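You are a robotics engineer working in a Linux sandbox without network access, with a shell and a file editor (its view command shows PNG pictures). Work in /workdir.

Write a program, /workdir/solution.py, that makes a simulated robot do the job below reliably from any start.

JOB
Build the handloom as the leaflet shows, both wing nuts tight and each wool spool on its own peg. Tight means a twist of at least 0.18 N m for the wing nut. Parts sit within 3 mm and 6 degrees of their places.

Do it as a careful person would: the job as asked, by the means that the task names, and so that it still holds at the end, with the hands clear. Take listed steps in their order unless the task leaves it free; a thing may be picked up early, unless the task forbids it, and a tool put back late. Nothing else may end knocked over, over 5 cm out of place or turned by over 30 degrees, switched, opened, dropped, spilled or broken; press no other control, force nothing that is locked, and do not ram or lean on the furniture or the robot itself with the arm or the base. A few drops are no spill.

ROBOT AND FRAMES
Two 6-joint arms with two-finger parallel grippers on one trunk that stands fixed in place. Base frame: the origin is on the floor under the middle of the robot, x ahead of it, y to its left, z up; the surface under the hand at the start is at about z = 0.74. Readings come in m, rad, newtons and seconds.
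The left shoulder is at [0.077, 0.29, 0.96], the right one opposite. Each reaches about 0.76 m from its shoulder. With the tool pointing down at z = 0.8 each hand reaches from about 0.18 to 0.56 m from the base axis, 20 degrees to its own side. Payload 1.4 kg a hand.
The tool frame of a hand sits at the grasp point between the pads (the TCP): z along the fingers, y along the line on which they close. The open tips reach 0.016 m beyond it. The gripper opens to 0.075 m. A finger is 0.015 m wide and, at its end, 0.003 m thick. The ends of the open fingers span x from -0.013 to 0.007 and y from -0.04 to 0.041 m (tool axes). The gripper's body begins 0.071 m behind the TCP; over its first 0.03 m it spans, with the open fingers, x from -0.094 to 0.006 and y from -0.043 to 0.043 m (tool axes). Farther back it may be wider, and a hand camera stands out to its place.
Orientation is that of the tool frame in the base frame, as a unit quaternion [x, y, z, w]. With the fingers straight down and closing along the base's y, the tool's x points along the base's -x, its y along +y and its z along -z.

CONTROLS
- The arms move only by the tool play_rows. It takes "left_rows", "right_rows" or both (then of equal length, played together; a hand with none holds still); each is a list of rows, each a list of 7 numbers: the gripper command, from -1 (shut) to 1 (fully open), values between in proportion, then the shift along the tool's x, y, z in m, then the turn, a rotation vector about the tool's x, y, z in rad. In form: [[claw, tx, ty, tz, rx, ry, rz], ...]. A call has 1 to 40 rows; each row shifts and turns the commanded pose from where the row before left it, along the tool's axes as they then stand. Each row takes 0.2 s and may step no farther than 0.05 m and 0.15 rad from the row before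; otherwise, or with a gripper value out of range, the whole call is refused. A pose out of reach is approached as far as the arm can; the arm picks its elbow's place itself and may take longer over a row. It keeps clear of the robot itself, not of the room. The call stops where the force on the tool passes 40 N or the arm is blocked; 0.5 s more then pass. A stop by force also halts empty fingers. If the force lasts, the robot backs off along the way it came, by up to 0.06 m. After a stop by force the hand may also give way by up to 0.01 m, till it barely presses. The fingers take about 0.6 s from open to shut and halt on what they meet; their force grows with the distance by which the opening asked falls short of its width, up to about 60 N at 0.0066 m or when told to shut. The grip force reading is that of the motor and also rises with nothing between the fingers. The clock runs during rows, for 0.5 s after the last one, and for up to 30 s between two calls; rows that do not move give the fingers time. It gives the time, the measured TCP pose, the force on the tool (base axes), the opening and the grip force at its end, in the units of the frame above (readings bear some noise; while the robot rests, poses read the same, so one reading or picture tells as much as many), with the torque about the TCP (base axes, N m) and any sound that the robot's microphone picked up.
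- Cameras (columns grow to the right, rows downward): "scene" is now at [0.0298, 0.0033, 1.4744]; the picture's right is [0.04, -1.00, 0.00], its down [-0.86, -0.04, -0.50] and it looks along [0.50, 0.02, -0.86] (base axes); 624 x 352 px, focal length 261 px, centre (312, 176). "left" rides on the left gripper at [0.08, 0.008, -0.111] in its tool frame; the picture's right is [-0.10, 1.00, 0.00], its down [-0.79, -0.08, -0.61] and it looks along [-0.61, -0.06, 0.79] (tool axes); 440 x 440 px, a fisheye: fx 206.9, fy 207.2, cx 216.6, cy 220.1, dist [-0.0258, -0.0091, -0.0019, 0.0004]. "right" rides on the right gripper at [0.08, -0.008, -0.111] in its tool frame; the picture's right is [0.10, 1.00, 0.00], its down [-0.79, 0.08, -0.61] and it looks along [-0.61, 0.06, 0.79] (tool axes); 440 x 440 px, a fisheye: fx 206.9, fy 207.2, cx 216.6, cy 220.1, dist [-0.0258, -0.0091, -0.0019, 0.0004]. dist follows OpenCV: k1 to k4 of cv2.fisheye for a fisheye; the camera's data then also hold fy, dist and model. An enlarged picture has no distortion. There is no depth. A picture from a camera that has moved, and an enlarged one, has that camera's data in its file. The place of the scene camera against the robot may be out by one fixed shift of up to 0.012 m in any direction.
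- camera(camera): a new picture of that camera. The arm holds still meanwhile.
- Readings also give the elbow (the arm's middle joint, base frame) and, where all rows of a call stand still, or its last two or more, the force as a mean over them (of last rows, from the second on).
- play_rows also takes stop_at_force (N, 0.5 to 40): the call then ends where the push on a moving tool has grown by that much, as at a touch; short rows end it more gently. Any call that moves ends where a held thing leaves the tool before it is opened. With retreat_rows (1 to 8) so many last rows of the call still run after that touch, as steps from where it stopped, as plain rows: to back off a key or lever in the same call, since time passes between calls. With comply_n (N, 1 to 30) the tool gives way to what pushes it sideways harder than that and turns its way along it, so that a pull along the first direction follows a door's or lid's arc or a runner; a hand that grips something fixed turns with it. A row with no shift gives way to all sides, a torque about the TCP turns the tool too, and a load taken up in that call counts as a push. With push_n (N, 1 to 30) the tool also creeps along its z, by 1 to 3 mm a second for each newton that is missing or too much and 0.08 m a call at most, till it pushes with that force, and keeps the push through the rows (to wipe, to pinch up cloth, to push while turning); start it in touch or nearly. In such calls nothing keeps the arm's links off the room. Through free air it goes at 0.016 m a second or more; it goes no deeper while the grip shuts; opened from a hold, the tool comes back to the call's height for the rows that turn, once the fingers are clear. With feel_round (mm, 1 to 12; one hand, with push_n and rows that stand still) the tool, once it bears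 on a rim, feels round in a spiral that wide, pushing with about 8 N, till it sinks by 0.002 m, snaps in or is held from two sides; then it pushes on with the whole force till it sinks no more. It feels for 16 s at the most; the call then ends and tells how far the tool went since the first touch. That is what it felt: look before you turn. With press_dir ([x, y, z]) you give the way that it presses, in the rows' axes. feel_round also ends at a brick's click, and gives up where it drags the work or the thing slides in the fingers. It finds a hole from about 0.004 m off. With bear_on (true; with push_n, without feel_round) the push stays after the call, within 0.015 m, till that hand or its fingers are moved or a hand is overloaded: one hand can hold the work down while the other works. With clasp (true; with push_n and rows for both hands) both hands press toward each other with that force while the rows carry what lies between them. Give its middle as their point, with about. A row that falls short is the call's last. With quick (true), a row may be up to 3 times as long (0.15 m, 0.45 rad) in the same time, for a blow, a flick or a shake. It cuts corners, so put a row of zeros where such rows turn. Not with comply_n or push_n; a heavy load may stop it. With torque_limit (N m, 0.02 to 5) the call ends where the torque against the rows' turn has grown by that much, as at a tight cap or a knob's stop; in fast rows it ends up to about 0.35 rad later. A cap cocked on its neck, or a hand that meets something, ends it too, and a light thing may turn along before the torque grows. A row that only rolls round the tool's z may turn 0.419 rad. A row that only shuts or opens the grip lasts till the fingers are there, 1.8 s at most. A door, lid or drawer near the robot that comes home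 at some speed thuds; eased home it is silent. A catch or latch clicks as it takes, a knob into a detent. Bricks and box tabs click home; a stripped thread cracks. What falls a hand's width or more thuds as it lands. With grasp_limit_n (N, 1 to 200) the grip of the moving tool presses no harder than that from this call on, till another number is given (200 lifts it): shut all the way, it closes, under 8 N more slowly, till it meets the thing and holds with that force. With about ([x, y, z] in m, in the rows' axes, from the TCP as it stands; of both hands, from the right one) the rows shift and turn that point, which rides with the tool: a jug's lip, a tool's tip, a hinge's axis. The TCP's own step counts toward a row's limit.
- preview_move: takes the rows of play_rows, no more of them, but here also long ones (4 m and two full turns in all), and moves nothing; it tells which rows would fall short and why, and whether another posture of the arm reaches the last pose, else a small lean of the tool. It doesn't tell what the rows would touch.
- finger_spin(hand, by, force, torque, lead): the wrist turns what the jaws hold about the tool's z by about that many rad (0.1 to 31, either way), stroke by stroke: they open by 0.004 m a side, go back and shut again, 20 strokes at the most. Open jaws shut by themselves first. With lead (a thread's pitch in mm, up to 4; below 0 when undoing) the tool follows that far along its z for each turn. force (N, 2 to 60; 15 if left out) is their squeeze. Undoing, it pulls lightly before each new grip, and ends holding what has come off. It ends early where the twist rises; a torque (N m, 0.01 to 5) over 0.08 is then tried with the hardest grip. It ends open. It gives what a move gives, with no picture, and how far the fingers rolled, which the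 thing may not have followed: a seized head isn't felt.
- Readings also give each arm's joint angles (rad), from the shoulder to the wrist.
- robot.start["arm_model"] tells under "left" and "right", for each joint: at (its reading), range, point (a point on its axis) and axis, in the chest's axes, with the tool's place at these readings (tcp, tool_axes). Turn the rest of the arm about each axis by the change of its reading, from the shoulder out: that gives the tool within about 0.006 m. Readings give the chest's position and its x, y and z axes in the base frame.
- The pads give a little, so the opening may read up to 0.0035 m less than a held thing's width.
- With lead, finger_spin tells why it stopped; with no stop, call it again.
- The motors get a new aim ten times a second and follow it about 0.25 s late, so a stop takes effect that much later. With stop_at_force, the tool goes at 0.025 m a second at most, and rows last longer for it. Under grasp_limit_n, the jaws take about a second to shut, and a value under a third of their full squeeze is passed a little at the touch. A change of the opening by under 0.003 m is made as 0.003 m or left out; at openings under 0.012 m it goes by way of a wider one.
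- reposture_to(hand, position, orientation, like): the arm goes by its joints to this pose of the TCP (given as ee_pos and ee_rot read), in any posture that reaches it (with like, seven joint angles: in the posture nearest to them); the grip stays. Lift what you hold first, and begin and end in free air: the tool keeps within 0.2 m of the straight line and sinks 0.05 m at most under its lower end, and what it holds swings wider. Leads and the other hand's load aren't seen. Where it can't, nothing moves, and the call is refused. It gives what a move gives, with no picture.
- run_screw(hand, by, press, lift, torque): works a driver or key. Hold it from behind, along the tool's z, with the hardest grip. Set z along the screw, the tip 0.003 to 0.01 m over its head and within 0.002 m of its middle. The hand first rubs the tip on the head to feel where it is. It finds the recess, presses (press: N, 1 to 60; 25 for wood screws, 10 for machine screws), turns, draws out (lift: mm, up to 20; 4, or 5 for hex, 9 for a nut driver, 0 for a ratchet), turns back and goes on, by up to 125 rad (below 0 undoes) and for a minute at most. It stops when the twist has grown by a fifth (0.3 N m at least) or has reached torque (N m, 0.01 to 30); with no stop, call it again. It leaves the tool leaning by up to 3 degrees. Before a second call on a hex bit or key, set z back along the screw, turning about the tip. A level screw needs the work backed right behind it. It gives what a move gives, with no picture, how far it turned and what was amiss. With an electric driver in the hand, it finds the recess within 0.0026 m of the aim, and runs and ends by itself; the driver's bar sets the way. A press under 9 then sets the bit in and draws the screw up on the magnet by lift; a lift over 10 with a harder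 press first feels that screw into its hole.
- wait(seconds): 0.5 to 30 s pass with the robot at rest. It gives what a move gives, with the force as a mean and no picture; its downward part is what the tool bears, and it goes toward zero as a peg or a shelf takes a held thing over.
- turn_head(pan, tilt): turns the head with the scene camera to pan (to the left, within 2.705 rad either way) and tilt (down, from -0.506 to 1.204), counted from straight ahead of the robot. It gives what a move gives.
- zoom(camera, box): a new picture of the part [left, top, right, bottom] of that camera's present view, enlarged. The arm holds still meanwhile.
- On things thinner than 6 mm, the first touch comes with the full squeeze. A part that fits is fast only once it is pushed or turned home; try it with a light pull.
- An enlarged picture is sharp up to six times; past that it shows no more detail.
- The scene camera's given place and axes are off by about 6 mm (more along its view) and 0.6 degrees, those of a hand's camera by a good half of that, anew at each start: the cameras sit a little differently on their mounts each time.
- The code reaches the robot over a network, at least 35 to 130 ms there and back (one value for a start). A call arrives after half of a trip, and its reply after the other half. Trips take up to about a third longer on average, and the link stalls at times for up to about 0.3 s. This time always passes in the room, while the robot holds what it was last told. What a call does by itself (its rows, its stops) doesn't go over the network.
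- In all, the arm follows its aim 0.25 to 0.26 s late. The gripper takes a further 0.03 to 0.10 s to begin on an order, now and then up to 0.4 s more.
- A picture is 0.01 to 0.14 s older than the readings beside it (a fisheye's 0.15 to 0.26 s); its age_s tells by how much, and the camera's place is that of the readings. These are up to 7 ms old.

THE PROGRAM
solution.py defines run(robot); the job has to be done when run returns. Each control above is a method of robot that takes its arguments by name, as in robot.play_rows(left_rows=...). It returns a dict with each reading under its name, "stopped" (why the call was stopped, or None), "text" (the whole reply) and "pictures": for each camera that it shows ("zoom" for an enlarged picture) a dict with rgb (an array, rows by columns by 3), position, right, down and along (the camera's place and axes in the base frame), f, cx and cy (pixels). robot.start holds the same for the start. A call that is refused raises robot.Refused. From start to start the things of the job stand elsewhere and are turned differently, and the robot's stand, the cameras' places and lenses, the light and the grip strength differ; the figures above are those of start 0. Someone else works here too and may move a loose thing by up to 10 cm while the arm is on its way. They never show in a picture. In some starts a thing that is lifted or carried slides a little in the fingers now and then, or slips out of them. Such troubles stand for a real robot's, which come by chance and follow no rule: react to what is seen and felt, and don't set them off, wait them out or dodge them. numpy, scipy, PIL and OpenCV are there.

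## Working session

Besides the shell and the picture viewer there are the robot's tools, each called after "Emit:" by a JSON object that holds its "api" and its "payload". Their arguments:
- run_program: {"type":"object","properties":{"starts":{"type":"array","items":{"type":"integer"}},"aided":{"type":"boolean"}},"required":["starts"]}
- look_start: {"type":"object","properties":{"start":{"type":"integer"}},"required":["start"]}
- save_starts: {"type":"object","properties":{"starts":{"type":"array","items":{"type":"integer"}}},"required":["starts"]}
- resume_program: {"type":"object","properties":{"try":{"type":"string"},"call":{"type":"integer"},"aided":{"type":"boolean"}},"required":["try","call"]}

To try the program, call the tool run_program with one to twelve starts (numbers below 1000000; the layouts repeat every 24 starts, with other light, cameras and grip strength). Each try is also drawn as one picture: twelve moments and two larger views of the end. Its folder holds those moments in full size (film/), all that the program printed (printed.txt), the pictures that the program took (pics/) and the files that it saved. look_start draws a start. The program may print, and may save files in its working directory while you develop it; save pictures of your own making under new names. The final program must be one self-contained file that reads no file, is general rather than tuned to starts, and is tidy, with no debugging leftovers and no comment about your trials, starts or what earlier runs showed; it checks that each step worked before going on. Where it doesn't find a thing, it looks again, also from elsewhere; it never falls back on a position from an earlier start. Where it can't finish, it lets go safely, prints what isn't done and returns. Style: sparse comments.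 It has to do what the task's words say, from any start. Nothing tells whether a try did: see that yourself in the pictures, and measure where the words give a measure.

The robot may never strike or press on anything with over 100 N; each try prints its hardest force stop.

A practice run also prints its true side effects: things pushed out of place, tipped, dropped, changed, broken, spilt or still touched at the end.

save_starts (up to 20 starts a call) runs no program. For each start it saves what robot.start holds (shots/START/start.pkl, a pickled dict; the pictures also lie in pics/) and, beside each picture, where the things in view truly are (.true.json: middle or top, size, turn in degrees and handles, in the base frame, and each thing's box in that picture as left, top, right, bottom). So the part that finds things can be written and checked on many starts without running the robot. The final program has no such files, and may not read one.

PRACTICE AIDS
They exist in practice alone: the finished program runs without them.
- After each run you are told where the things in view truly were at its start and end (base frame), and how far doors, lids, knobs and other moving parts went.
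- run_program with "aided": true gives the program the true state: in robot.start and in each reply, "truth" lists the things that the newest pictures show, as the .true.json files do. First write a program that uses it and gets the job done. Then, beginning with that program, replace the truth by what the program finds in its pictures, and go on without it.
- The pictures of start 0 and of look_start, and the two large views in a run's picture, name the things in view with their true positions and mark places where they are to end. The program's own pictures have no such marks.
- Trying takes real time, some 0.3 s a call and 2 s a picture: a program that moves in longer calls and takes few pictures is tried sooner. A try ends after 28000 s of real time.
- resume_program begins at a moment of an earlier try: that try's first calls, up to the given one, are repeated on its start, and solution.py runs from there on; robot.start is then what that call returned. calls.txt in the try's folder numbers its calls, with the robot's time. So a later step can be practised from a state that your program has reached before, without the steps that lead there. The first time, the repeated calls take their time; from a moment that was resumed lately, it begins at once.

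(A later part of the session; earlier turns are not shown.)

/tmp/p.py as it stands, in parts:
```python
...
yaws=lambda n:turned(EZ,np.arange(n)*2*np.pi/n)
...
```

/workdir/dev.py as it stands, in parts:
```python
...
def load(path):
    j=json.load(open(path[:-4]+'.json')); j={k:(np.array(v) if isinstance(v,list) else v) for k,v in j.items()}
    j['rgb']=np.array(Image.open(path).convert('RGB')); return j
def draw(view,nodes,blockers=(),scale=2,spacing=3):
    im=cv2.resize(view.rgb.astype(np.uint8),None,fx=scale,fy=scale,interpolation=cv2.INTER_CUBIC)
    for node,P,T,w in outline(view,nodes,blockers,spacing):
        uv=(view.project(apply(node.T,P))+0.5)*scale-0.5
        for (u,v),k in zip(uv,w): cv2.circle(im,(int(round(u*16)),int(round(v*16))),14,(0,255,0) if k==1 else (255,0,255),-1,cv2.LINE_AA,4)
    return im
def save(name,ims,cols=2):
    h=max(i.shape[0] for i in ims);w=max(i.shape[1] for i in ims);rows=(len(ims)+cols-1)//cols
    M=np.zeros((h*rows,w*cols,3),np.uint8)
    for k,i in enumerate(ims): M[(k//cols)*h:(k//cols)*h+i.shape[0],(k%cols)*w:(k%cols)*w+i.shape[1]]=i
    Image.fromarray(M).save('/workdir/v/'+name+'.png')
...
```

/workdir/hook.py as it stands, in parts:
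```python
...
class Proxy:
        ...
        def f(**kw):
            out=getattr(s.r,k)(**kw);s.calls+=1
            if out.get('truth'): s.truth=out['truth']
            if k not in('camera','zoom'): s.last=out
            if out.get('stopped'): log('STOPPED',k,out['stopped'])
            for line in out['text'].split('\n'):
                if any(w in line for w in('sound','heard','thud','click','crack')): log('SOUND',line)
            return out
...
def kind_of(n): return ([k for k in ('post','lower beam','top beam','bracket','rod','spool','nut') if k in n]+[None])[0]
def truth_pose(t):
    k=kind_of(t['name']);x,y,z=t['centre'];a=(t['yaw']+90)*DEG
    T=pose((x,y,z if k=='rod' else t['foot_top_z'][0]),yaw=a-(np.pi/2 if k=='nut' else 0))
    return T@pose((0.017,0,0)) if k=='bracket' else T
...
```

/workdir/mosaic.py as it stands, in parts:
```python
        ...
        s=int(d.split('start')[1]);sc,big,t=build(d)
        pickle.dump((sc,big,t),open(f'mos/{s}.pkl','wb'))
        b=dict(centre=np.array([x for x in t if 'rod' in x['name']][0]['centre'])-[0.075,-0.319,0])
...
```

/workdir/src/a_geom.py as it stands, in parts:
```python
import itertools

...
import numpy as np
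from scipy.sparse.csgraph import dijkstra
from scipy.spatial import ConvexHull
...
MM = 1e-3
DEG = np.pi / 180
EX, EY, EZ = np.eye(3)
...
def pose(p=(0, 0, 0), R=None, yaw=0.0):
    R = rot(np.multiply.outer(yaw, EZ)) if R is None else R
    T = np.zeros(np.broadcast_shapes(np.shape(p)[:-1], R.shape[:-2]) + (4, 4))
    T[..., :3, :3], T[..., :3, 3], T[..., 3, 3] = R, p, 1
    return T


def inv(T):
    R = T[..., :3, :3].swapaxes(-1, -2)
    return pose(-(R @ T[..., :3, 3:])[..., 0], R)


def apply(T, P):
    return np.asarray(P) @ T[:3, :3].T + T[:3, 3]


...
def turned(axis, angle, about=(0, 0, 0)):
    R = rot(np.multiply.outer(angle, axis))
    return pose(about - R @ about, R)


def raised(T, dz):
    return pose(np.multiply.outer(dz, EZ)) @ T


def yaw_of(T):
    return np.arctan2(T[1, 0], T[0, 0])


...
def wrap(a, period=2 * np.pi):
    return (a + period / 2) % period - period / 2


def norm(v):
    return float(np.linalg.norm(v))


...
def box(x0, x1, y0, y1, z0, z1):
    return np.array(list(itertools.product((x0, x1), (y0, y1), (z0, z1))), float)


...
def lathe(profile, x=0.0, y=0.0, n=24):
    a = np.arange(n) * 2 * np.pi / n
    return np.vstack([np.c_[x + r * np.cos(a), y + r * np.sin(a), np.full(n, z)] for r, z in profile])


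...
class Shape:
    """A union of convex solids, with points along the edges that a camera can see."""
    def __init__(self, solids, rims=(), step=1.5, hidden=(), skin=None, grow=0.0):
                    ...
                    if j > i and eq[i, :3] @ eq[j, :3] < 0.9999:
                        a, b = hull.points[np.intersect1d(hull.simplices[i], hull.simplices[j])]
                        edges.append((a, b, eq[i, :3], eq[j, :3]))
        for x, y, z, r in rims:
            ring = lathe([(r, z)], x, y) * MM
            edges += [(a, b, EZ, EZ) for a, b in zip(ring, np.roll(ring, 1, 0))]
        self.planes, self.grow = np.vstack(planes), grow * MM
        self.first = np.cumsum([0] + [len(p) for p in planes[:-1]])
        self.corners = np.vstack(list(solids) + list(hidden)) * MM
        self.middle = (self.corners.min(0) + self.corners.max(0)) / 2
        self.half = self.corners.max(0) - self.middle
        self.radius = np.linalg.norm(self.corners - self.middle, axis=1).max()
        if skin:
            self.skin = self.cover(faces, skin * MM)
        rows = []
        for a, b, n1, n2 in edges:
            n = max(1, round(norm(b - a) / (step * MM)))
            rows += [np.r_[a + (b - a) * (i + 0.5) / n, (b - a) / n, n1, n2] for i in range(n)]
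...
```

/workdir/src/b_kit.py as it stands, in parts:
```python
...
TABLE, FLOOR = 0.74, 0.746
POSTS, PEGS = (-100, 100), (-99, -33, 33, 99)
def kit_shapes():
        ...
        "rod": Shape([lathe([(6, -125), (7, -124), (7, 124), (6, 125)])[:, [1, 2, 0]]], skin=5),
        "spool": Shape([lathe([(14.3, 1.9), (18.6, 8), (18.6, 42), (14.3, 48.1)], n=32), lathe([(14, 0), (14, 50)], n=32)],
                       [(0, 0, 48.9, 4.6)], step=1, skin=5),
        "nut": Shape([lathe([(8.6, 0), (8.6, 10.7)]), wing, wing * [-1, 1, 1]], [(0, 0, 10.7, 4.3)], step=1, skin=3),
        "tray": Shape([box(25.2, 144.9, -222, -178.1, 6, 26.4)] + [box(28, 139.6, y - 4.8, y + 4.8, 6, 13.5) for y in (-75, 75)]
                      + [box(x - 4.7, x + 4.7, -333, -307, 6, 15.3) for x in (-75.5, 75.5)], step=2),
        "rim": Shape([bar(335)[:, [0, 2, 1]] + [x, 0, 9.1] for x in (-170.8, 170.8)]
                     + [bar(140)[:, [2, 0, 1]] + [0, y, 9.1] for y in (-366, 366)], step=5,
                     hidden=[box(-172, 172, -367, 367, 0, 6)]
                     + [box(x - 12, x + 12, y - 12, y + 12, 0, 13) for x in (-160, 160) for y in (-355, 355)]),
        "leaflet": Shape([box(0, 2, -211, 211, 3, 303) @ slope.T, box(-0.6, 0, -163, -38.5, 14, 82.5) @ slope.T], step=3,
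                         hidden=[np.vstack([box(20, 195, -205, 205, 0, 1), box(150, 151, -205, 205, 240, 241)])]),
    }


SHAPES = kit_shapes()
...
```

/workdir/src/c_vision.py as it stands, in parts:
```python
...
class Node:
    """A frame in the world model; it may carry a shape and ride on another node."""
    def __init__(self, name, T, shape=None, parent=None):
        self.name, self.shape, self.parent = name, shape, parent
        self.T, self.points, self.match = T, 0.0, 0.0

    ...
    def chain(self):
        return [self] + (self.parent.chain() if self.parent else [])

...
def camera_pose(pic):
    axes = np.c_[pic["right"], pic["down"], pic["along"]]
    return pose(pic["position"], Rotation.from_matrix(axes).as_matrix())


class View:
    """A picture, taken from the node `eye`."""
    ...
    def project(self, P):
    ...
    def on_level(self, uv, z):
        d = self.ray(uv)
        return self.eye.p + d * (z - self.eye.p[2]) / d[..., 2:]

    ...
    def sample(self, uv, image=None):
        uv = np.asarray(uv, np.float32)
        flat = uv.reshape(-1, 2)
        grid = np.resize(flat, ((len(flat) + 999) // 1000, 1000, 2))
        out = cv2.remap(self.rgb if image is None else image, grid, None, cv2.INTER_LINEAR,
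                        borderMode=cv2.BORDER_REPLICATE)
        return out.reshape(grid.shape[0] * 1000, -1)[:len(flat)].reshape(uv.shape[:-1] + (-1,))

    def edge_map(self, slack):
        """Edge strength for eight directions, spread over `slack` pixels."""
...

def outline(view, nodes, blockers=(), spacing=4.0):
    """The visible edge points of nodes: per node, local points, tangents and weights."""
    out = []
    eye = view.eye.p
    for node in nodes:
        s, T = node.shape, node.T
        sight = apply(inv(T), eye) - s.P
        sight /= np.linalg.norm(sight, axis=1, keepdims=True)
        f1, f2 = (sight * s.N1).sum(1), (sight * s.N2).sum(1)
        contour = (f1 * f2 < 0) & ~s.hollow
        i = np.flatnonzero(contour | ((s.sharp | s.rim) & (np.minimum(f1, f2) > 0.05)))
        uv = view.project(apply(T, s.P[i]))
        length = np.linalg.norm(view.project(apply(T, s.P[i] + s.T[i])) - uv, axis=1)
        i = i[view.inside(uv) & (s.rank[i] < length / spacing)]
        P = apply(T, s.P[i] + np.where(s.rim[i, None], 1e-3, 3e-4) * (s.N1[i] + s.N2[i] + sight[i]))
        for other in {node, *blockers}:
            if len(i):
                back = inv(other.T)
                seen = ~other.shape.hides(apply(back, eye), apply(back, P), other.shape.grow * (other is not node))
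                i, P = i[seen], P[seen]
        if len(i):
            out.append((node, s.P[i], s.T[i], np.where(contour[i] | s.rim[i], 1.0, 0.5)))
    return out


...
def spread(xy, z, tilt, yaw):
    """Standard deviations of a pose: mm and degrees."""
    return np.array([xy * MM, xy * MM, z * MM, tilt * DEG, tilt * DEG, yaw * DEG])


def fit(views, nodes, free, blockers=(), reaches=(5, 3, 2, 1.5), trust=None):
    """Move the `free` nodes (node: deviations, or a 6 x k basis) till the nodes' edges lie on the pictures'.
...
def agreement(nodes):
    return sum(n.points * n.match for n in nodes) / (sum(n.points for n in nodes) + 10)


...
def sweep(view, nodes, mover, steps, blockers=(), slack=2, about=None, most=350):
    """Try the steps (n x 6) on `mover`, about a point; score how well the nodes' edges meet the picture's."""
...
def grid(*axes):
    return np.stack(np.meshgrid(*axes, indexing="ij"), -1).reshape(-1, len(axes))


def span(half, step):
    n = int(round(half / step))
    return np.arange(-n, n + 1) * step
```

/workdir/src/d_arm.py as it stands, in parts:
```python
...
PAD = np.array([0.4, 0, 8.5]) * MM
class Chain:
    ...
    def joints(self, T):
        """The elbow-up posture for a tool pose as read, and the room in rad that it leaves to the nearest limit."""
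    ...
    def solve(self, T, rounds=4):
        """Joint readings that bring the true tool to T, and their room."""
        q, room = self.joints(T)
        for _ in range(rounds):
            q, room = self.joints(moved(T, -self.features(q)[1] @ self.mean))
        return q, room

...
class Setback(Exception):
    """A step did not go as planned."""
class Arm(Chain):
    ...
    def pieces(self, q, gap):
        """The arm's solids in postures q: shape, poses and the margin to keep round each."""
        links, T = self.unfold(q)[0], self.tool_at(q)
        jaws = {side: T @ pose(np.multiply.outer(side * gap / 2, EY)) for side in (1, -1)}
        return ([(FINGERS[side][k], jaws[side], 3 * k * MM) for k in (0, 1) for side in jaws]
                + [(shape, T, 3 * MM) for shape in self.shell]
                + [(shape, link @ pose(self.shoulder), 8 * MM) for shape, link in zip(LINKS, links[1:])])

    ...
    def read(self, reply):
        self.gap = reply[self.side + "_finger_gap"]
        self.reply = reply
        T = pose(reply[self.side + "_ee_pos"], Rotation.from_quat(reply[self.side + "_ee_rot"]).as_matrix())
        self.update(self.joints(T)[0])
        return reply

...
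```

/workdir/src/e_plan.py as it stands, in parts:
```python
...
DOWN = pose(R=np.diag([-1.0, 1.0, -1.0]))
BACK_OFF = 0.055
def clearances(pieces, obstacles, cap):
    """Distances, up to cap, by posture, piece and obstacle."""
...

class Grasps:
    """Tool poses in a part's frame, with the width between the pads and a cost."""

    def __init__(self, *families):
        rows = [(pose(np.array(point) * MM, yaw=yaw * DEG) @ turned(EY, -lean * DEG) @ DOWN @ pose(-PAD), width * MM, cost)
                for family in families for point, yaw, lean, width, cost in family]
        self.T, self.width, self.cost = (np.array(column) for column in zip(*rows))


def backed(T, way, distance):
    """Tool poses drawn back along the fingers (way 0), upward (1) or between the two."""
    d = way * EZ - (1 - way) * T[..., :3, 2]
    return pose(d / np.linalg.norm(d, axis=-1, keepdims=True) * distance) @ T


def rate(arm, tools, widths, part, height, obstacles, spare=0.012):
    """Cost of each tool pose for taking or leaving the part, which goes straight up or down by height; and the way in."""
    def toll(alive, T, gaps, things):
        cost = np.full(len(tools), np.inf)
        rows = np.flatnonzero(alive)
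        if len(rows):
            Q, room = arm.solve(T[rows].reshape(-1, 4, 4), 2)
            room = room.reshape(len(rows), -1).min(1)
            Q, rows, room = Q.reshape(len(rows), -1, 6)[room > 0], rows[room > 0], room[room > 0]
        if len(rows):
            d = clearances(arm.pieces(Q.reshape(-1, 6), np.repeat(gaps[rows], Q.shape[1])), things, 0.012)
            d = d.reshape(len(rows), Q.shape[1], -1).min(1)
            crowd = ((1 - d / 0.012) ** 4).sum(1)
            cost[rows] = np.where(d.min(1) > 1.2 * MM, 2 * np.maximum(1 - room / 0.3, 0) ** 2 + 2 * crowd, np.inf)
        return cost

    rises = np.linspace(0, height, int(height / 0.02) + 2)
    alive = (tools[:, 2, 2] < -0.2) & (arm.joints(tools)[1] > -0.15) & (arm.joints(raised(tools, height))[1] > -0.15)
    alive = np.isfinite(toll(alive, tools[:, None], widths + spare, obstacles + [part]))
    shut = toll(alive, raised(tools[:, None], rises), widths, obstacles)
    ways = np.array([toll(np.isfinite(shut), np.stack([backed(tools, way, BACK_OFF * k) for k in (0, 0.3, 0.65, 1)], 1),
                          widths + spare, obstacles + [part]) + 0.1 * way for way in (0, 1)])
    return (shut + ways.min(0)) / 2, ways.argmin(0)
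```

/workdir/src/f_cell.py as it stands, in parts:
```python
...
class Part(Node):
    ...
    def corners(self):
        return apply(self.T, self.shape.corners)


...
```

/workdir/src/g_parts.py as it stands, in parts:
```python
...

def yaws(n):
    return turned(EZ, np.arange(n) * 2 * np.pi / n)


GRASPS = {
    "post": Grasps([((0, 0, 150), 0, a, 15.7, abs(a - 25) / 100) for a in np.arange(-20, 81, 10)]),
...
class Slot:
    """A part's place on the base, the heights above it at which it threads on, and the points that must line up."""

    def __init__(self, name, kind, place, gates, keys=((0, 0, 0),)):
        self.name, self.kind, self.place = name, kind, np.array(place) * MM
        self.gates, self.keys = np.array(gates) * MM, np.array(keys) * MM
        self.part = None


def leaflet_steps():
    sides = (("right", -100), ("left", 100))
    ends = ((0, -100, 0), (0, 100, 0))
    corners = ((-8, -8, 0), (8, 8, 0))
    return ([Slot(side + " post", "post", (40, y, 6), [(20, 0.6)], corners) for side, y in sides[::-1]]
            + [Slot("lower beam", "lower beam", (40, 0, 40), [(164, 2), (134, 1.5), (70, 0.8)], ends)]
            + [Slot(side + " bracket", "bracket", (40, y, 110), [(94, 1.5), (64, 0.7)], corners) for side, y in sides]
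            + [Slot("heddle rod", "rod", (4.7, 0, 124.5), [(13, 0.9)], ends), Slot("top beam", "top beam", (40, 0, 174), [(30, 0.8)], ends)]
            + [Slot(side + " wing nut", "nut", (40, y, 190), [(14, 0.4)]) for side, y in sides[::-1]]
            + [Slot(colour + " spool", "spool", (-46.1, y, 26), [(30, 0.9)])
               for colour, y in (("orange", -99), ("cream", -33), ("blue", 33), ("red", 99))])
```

View /workdir/v/a.png

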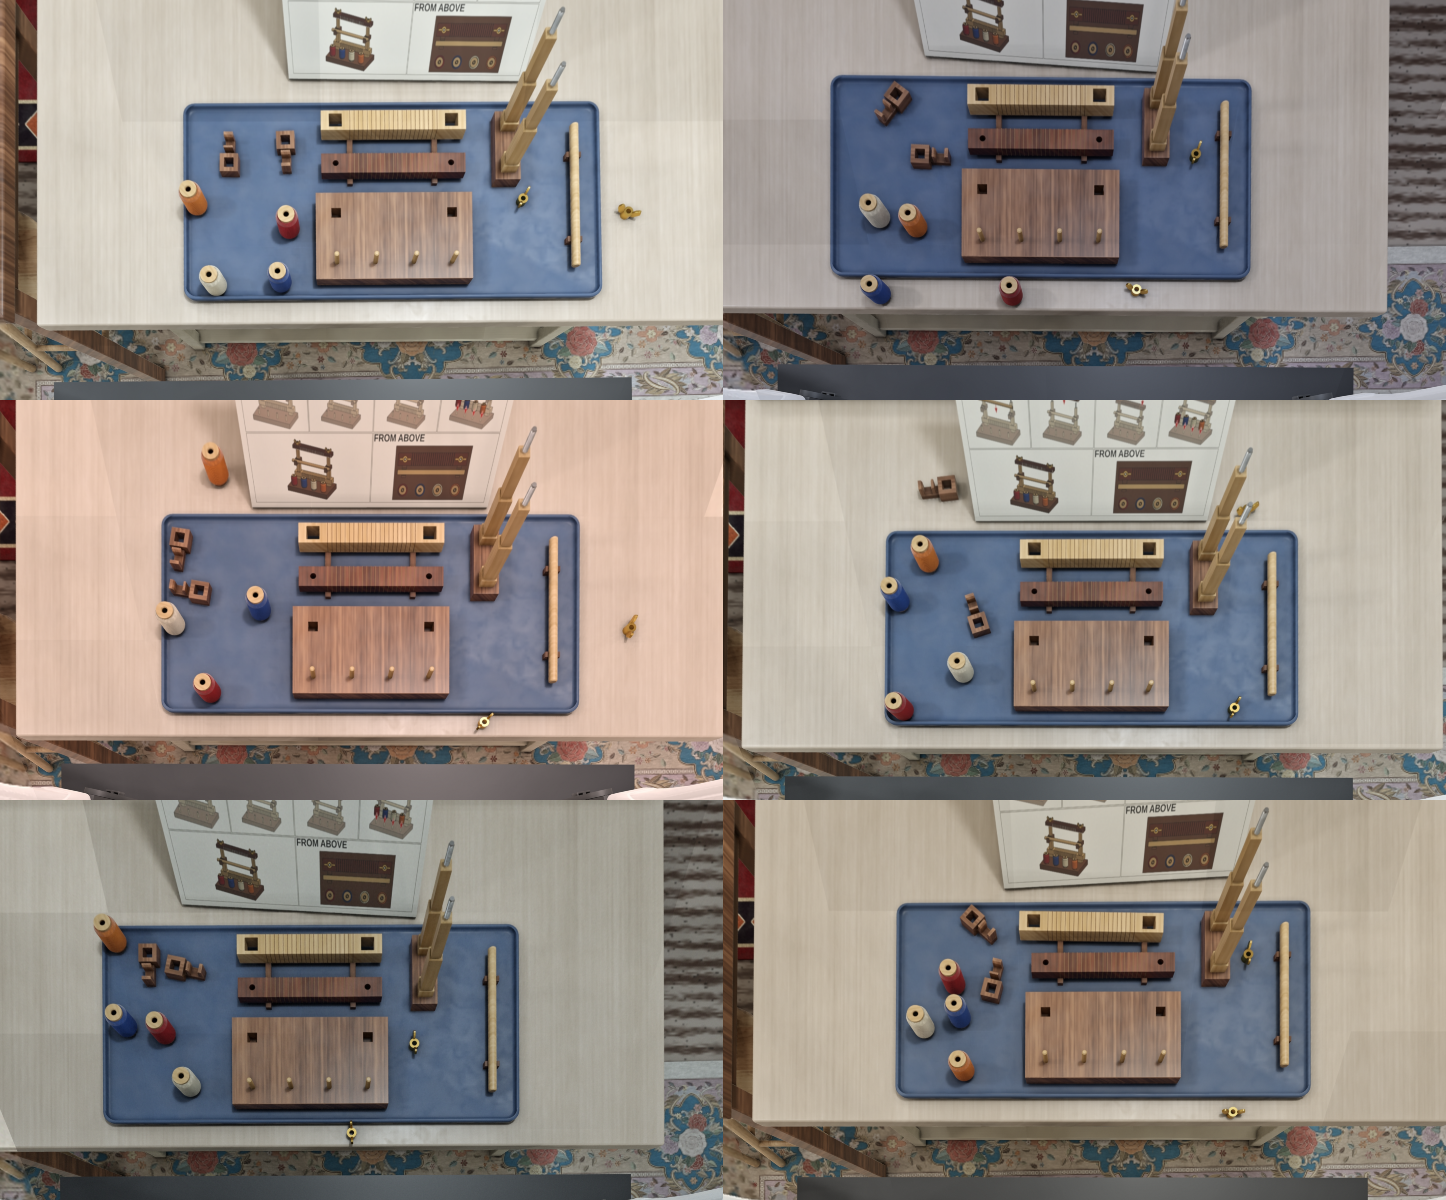

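```bash
cd /workdir && cp -r src old/src_v2 && python3 - <<'EOF'
p='src/a_geom.py';s=open(p).read()
s=s.replace("from scipy.sparse.csgraph import dijkstra","from scipy.optimize import linear_sum_assignment\nfrom scipy.sparse.csgraph import dijkstra")
s=s.replace("""        self.corners = np.vstack(list(solids) + list(hidden)) * MM
""","""        self.solids = [pts * MM for pts in list(solids) + list(hidden)]
        self.corners = np.vstack(self.solids)
""")
s=s.replace('''def raised(T, dz):''','''def yaws(n):
    return turned(EZ, np.arange(n) * 2 * np.pi / n)


def raised(T, dz):''')
open(p,'w').write(s)
p='src/b_kit.py';s=open(p).read()
s=s.replace('''                     hidden=[box(-172, 172, -367, 367, 0, 6)]
                     + [box(x - 12, x + 12, y - 12, y + 12, 0, 13) for x in (-160, 160) for y in (-355, 355)]),
''','''                     hidden=[lathe([(4.7, 0), (4.7, 13.8)], x * (140 + 31 * np.cos(t)), y * (335 + 31 * np.sin(t)), 8)
                             for x in (-1, 1) for y in (-1, 1) for t in np.arange(1, 5) * np.pi / 10]),
        "floor": Shape([], hidden=[box(-172, 172, -367, 367, 0, 6)]),
''')
open(p,'w').write(s)
p='src/c_vision.py';s=open(p).read()
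s=s.replace('''def outline(view, nodes''','''def overhead(views, low, high):
    """The views redrawn as one that looks straight down from their place, at 1 mm a pixel between two corners."""
    eye = views[0].eye
    rows, columns = np.rint((np.array(high) - low) / MM).astype(int)
    cy, cx = (high - eye.p[:2]) / MM
    down = Node("overhead", pose(eye.p, -np.eye(3)[[1, 0, 2]]), parent=eye)
    top = View({"rgb": np.zeros((rows, columns, 3)), "f": (eye.p[2] - FLOOR) / MM, "cx": cx, "cy": cy}, down)
    P = top.on_level(np.stack(np.meshgrid(np.arange(columns), np.arange(rows)), -1), FLOOR)
    top.rgb = views[0].sample(views[0].project(P))
    for view in views[1:]:
        uv = view.project(P)
        inside = view.inside(uv, 1)
        top.rgb[inside] = view.sample(uv[inside])
    return top


def silhouette(view, nodes):
    mask = np.zeros(view.rgb.shape[:2], np.uint8)
    for node in nodes:
        for solid in node.shape.solids:
            uv = view.project(apply(node.T, solid)).clip(-5000, 5000)
            cv2.fillConvexPoly(mask, cv2.convexHull(np.rint(uv).astype(np.int32)), 1)
    return mask


def outline(view, nodes''')
s=s.replace('''        self.T, self.points, self.match = T, 0.0, 0.0''','''        self.T, self.points, self.match = T, 0.0, 0.0''')
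open(p,'w').write(s)
EOF
sed -n '/^def sweep/,/^def grid/p' src/c_vision.py | head -3; ./py /tmp/p.py 2 3 6 12 2>&1 | tail -40
```

```text
def sweep(view, nodes, mover, steps, blockers=(), slack=2, about=None, most=350):
    """Try the steps (n x 6) on `mover`, about a point; score how well the nodes' edges meet the picture's."""
    seen = outline(view, nodes, blockers)
== start 2 [ 0.38 -0.04  0.75]
  lower beam    0 left cost 2.6 (0.6 0.6) at [  0. 105.  11.] z-dir [ 0.   -0.82 -0.57] v0 0
  bracket     100 NONE ['l 0.1/0.1', 'r inf/0.1']
  17 s
== start 3 [0.44 0.05 0.75]
  lower beam    0 right cost 5.3 (3.3 0.6) at [   0. -105.   11.] z-dir [ 0.    0.82 -0.57] v4 0
  nut        -100 right cost 2.9 (2.6 0.3) at [ 0.  0. 10.] z-dir [ 0.64  0.   -0.77] v0 1
  15 s
== start 6 [ 0.38 -0.14  0.75]
  lower beam    0 left cost 2.8 (0.8 0.6) at [  0. 105.  11.] z-dir [ 0.   -0.82 -0.57] v2 0
  bracket    -100 NONE ['l 0.1/inf', 'l 0.2/inf', 'r 0.3/0.1', 'r inf/0.1']
  18 s
== start 12 [0.38 0.06 0.75]
  lower beam    0 right cost 2.5 (0.6 0.6) at [   0. -105.   11.] z-dir [ 0.    0.82 -0.57] v0 0
  bracket    -100 NONE ['l inf/0.1', 'l 0.1/0.1', 'r inf/0.1', 'r inf/0.1']
  bracket     100 NONE ['l 0.1/0.1', 'r inf/0.2']
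  top beam      0 left cost 4.4 (1.7 2.0) at [  0. -75.   7.] z-dir [ 0.   -0.3  -0.95] v0 0
  18 s
```

```bash
cd /workdir && rm src/f_cell.py src/g_parts.py && cat > src/f_parts.py <<'EOF'


# ---------------------------------------------------------------- how the parts lie, how they are held and where they go

LEANS = np.arange(-20, 66, 7.5)
WOOL = {"red": (0.62, 0.19, 0.19), "blue": (0.15, 0.25, 0.60), "cream": (0.34, 0.33, 0.33), "orange": (0.60, 0.30, 0.10)}


def low(z, lean):
    return z + 2.4 * abs(np.sin(2 * lean * DEG))


class Kind:
    """A sort of part: its grasps, its order of symmetry about z and the number of headings that a search tries."""

    def __init__(self, name, count, order, headings, *grasps):
        self.name, self.count, self.order, self.headings = name, count, order, headings
        self.shape = SHAPES[name]
        rows = [(pose(np.array(point) * MM, yaw=yaw * DEG) @ turned(EY, -lean * DEG) @ DOWN @ pose(-PAD), width * MM, cost)
                for family in grasps for point, yaw, lean, width, cost in family]
        self.grasps = Grasps(self.shape, *(np.array(column) for column in zip(*rows)))
        self.same = yaws(order)
        if name == "rod":
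            self.same = (turned(EY, span(45, 15) * DEG)[:, None] @ self.same).reshape(-1, 4, 4)

    def stances(self, R=np.eye(3)):
        """Poses that stand the part on z = 0, turned by R and then to each heading, with its middle over the origin."""
        T = pose(-np.r_[(R @ self.shape.middle)[:2], (self.shape.corners @ R[2]).min()], R)
        return turned(EZ, np.arange(self.headings) * 2 * np.pi / self.headings / min(self.order, 2)) @ T


KINDS = {kind.name: kind for kind in (
    Kind("post", 2, 4, 12, [((0, 0, 150), 0, a, 15.7, abs(a - 25) / 100) for a in np.arange(-20, 81, 10)]),
    Kind("lower beam", 1, 2, 60, [((0, y, low(9, a)), 90, a, 34, (y / 90) ** 2) for y in range(-105, 106, 15) for a in LEANS]),
    Kind("top beam", 1, 2, 60, [((0, y, low(6, a)), 90, a, 34, (y / 90) ** 2) for y in range(-75, 76, 25) for a in LEANS]),
    Kind("rod", 1, 2, 60, [((0, y, low(-1, a)), 90, a, 14, (y / 70) ** 2) for y in range(-60, 61, 20) for a in LEANS]),
    Kind("spool", 4, 24, 1, [((0, 0, z), 0, a, 37, abs(z - 30) / 40) for z in (28, 36) for a in LEANS]),
    Kind("bracket", 2, 1, 24, [((0, 0, low(8, a)), yaw, a, 32, 0) for yaw in (0, 180) for a in LEANS],
         [((-46.5, 0, low(10, a)), yaw, a, 16, 1) for yaw in (0, 180) for a in LEANS]),
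    Kind("nut", 2, 2, 10, [((0, 0, low(7.8, a)), 0, a, 17, 0) for a in LEANS], [((0, 0, 13.5), 90, a, 41, 1) for a in LEANS]))}


class Part(Node):
    def __init__(self, kind, T):
        super().__init__(kind.name, T, kind.shape)
        self.kind, self.slot = kind, None

    def corners(self):
        return apply(self.T, self.shape.corners)


class Slot:
    """A part's place on the base, the heights above it at which it threads on, and the points that must line up."""

    def __init__(self, name, kind, place, gates, keys=((0, 0, 0),)):
        self.name, self.kind, self.place = name, KINDS[kind], np.array(place) * MM
        self.gates, self.keys = np.array(gates) * MM, np.array(keys) * MM
        self.part = None

    def suits(self, part):
        return part.kind is self.kind and part.slot is None and part.name in (self.kind.name, self.name)


def leaflet_steps():
    sides = (("right", -100), ("left", 100))
    ends = ((0, -100, 0), (0, 100, 0))
    corners = ((-8, -8, 0), (8, 8, 0))
    return ([Slot(side + " post", "post", (40, y, 6.5), [(19.5, 0.9)], corners) for side, y in sides[::-1]]
            + [Slot("lower beam", "lower beam", (40, 0, 41.3), [(163, 2.5), (134, 2), (70, 1.1)], ends)]
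            + [Slot(side + " bracket", "bracket", (40, y, 111), [(93.5, 2), (64, 0.9)], corners) for side, y in sides]
            + [Slot("heddle rod", "rod", (4.7, 0, 125.4), [(13, 1.1)], ends)]
            + [Slot("top beam", "top beam", (40, 0, 175.6), [(29, 1.1)], ends)]
            + [Slot(side + " wing nut", "nut", (40, y, 200), [(4.5, 0.7)]) for side, y in sides[::-1]]
            + [Slot(colour + " spool", "spool", (-46.1, y, 25.7), [(30, 1.1)]) for colour, y in zip(WOOL, PEGS[::-1])])
EOF
cat > src/g_survey.py <<'EOF'


# ---------------------------------------------------------------- finding things

ON_TABLE = spread(2, 0.3, 0.4, 3)
LEVELS = TABLE + np.array([0, 6, 13.7, 31.7]) * MM


def patch(middle, x, y, step):
    return middle + grid(span(x, step), span(y, step), [0])


def refine(view, node, known):
    """Fit one thing to a view; gives how sure the match is."""
    family = [node] + [n for n in known if node in n.chain()[1:]]
    fit([view], family, {node: spread(4, 0.01, 0.01, 6)}, known, (5, 4, 2, 1.5))
    return agreement(family)


def search(view, node, stances, spots, known, slack=2):
    """Try a thing in each stance at each spot; gives the likeliest poses, best first."""
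    rest = copy.copy(view)
    rest.maps = {slack: view.edge_map(slack) * (1 - cv2.dilate(silhouette(view, known), np.ones((3, 3))))}
    cells = np.unique(np.floor(spots[:, :2] / 0.16), axis=0, return_inverse=True)[1].ravel()
    found = []
    for group in (spots[cells == k] for k in np.unique(cells)):
        for stance in stances:
            node.T = pose(group.mean(0)) @ stance
            score = sweep(rest, [node], node, np.c_[group - group.mean(0), 0 * group], slack=slack, most=110)
            found.append((score.max(), pose(group[score.argmax()]) @ stance))
    return sorted(found, key=lambda f: -f[0])[:6]


class Scene:
    """What stands on the table."""

    def __init__(self):
        self.tray, self.base, self.leaflet = (Node(name, np.eye(4), SHAPES[name]) for name in ("tray", "base", "leaflet"))
        self.rim, self.floor = (Node(name, np.eye(4), SHAPES[name], self.tray) for name in ("rim", "floor"))
        self.marks = [self.tray, self.rim, self.base]
        self.parts, self.slots = [], leaflet_steps()
        self.white = np.ones(3)

    def loose(self):
        return [part for part in self.parts if part.parent is None]

    def goal(self, slot):
        return self.base.T @ pose(slot.place)

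    def locate(self, view, node, spots, turn, step, known):
        """Keep a large thing where it still matches, else search for it."""
        was = node.T
        if node.p.any() and refine(view, node, known + self.marks + self.parts) > 0.6:
            return
        best = []
        for _, node.T in search(view, node, turned(EZ, span(turn, step) * DEG), spots, known, 4):
            best.append((refine(view, node, known + self.marks + self.parts), node.T))
        sure, node.T = max(best, key=lambda b: b[0])
        if sure < 0.45:
            node.T = was
            raise Setback("the %s is not to be seen" % node.name)

    def settle(self, view, part):
        """Slide a part along the line of sight onto the lowest surface where it has room."""
        middle = apply(part.T, part.shape.middle)
        T, bottom, sight = part.T, part.corners()[:, 2].min(), middle - view.eye.p
        others = [n for n in self.marks + self.parts + [self.floor] if n is not part and n.parent is not self.base or n.parent is self.base]
        for level in LEVELS:
            part.T = pose(sight * (level - bottom) / sight[2]) @ T
            if clearances([(part.shape, part.T[None], 0)], others, 0.0).min() > -2.7 * MM:
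                return True
        return False

    def likely_spots(self, view, kind, stance, known):
        """Places on the table where the picture holds edges that nothing known accounts for."""
        edges = (view.edge_map(2).max(0) > 0.5) & (cv2.dilate(silhouette(view, known), np.ones((9, 9))) == 0)
        density = cv2.blur(edges.astype(np.float32), (31, 31))
        spots = apply(self.tray.T, patch([0.1, 0, FLOOR - TABLE], 0.32, 0.6, 0.003))
        uv = view.project(spots + apply(stance, kind.shape.middle))
        return spots[view.inside(uv) & (view.sample(uv, density)[:, 0] > 0.2)]

    def find(self, view, kind, hands):
        """Look for one more part of a kind."""
        part, known = Part(kind, np.eye(4)), hands + self.marks + self.parts + [self.leaflet]
        stances = kind.stances()
        if kind.name == "post":
            tries = [(1, self.tray.T @ pose((x, -0.2, 0.007))) for x in (0.049, 0.121)]
        else:
            tries = search(view, part, stances, self.likely_spots(view, kind, stances[0], known), known)
        best = [(0, None)]
        for score, part.T in tries:
            if kind.name == "post" and any(norm(part.p - p.p) < 0.02 for p in self.parts):
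                continue
            refine(view, part, known)
            if kind.name == "post" or self.settle(view, part):
                sure = refine(view, part, known)
                self.note("   try", kind.name, part.p, "%.2f %.2f %d" % (score, sure, part.points))
                best.append(((sure + score) / 2, part.T))
        sure, T = max(best, key=lambda b: b[0])
        if sure > 0.55:
            part.T, part.sure = T, sure
            self.parts.append(part)
        return sure > 0.55

    def colour(self, view, spool):
        P = spool.shape.skin[abs(spool.shape.skin[:, 2] - 0.025) < 0.012]
        eye = apply(inv(spool.T), view.eye.p)
        P = apply(spool.T, P[P[:, :2] @ eye[:2] > 0.011 * norm(eye[:2])])
        rgb = np.median(view.sample(view.project(P)), axis=0) / self.white
        return rgb / rgb.sum()
EOF
sed -i 's/^import itertools/import copy\nimport itertools/' src/a_geom.py
python3 - <<'EOF'
p='/workdir/src/e_plan.py';s=open(p).read()
a=s.index("class Grasps:");b=s.index("def backed(")
s=s[:a]+s[b:]
a=s.index("def rate(")
s=s[:a]+'''class Grasps:
    """Tool poses in a part's frame, with the width between the pads and a cost."""

    def __init__(self, shape, T, width, cost):
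        self.shape, self.T, self.width, self.cost = shape, T, width, cost

    def only(self, rows):
        return Grasps(self.shape, self.T[rows], self.width[rows], self.cost[rows])


def rate(arm, grasps, places, height, obstacles, spare=0.012):
    """Costs, by place and grasp, of taking or leaving a part that goes straight up or down by height; and the ways in."""
    tools = (places[:, None] @ grasps.T).reshape(-1, 4, 4)
    widths = np.tile(grasps.width, len(places))

    def toll(alive, T, gaps):
        cost = np.full(len(tools), np.inf)
        rows = np.flatnonzero(alive)
        if len(rows):
            Q, room = arm.solve(T[rows].reshape(-1, 4, 4), 2)
            room = room.reshape(len(rows), -1).min(1)
            Q, rows, room = Q.reshape(len(rows), -1, 6)[room > 0], rows[room > 0], room[room > 0]
        if len(rows):
            d = clearances(arm.pieces(Q.reshape(-1, 6), np.repeat(gaps[rows], Q.shape[1])), obstacles, 0.012)
            d = d.reshape(len(rows), Q.shape[1], -1).min(1)
            crowd = ((1 - d / 0.012) ** 4).sum(1)
            cost[rows] = np.where(d.min(1) > 1.2 * MM, 2 * np.maximum(1 - room / 0.3, 0) ** 2 + 2 * crowd, np.inf)
        return cost

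    def backing(T, way):
        return np.stack([backed(T, way, BACK_OFF * k) for k in (0, 0.3, 0.65, 1)], 1)

    def fouls(way):
        """Whether the open hand meets the part itself."""
        T, gaps = backing(grasps.T, way).reshape(-1, 4, 4), np.repeat(grasps.width + spare, 4)
        d = clearances(arm.hand_pieces(T, gaps), [Node("part", np.eye(4), grasps.shape)], 0.002)
        return np.tile(d.reshape(len(grasps.T), -1).min(1) < 1.2 * MM, len(places))

    rises = np.linspace(0, height, int(height / 0.02) + 2)
    alive = (tools[:, 2, 2] < -0.2) & (arm.joints(tools)[1] > -0.15) & (arm.joints(raised(tools, height))[1] > -0.15)
    alive = np.isfinite(toll(alive, tools[:, None], widths + spare))
    shut = toll(alive, raised(tools[:, None], rises), widths)
    ways = np.array([toll(np.isfinite(shut) & ~fouls(way), backing(tools, way), widths + spare) + 0.1 * way for way in (0, 1)])
    return ((shut + ways.min(0)) / 2).reshape(len(places), -1), ways.argmin(0).reshape(len(places), -1)
'''
open(p,'w').write(s)
EOF
cat > /tmp/sv.py <<'EOF'
from dev import *
Scene.note=lambda s,*a: VERB and print(*[x*1e3 if isinstance(x,np.ndarray) else x for x in a])
VERB=len(sys.argv)<4
ims=[]
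for s in map(int,sys.argv[1:]):
    sc,big,truth=pickle.load(open(f'mos/{s}.pkl','rb'));t0=time.time()
    mid=dict(big,rgb=cv2.resize(big['rgb'],None,fx=.5,fy=.5,interpolation=cv2.INTER_AREA),f=big['f']/2,cx=big['cx']/2,cy=big['cy']/2)
    eye=Node('head',camera_pose(big));view=overhead([View(mid,eye)],np.array([0.15,-0.74]),np.array([0.9,0.66]))
    S=Scene();S.locate(view,S.rim if 0 else S.tray,None,0,0,[]) if 0 else None
    rim=Node('rim',np.eye(4),SHAPES['rim']);best=search(view,rim,turned(EZ,span(4,1)*DEG),patch([0.46,-0.03,TABLE],0.14,0.2,0.004),[],4)
    S.tray.T=best[0][1];refine(view,S.tray,[S.rim])
    S.locate(view,S.base,patch(apply(S.tray.T,[-0.075,0,0.006]),0.11,0.11,0.004),30,3,[S.rim])
    fit([view],S.marks,{eye:spread(0.1,8,0.6,0.01),S.tray:spread(9,.01,.01,1),S.base:spread(9,.01,.01,1)},S.marks,(4,3,2,1.5))
    m=[n.match for n in S.marks]
    try: S.locate(view,S.leaflet,patch(apply(S.tray.T,[0.22,0,0]),0.08,0.1,0.004),20,2,S.marks)
    except Setback as e: print(e)
    t1=time.time()
    for kind in KINDS.values():
        for k in range(kind.count):
            if not S.find(view,kind,[]): print('missing',kind.name);break
    rod=[t for t in truth if 'rod' in t['name']][0];off=np.array(rod['centre'])-[0,-0.3195,0.021]-S.tray.p
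    print('==',s,'%.1f %.1f s'%(t1-t0,time.time()-t1),np.array(m),'leaflet %.2f'%S.leaflet.match,apply(inv(S.tray.T),S.leaflet.p)*1e3,'%.0f'%(yaw_of(S.leaflet.T)/DEG),'off',off*1e3)
    ring=apply(S.tray.T,grid(span(0.15,0.01),[-0.42,0.42],[0]));S.white=np.median(view.sample(view.project(ring)),axis=0)
    txt=[]
    for p in S.parts:
        c=apply(p.T,p.shape.middle)+off;t=min([t for t in truth if kind_of(t['name'])==p.kind.name],key=lambda t:norm(c-t['centre']))
        e=wrap(yaw_of(p.T)-yaw_of(truth_pose(t)),2*np.pi/p.kind.order)/DEG*(p.kind.name!='spool')
        txt.append('%s %.2f %.0f/%.0f%s'%(p.name[:3],p.sure,norm(c-t['centre'])*1e3,e,' '+t['name'][:3]+str(S.colour(view,p)) if p.kind.name=='spool' else ''))
    print('  ',' | '.join(txt))
    ims.append(draw(view,S.marks+S.parts+[S.leaflet],S.marks+S.parts,scale=1))
save('a',ims[:2],1)
EOF
./py /tmp/sv.py 13 9
```

```text
Traceback (most recent call last):
  File "/tmp/sv.py", line 1, in <module>
    from dev import *
  File "/workdir/dev.py", line 3, in <module>
    exec(compile(open(_f).read(),_f,'exec'))
    ~~~~^^^^^^^^^^^^^^^^^^^^^^^^^^^^^^^^^^^^
  File "/workdir/src/h_job.py", line 8, in <module>
    class Job(Cell):
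              ^^^^
NameError: name 'Cell' is not defined
```

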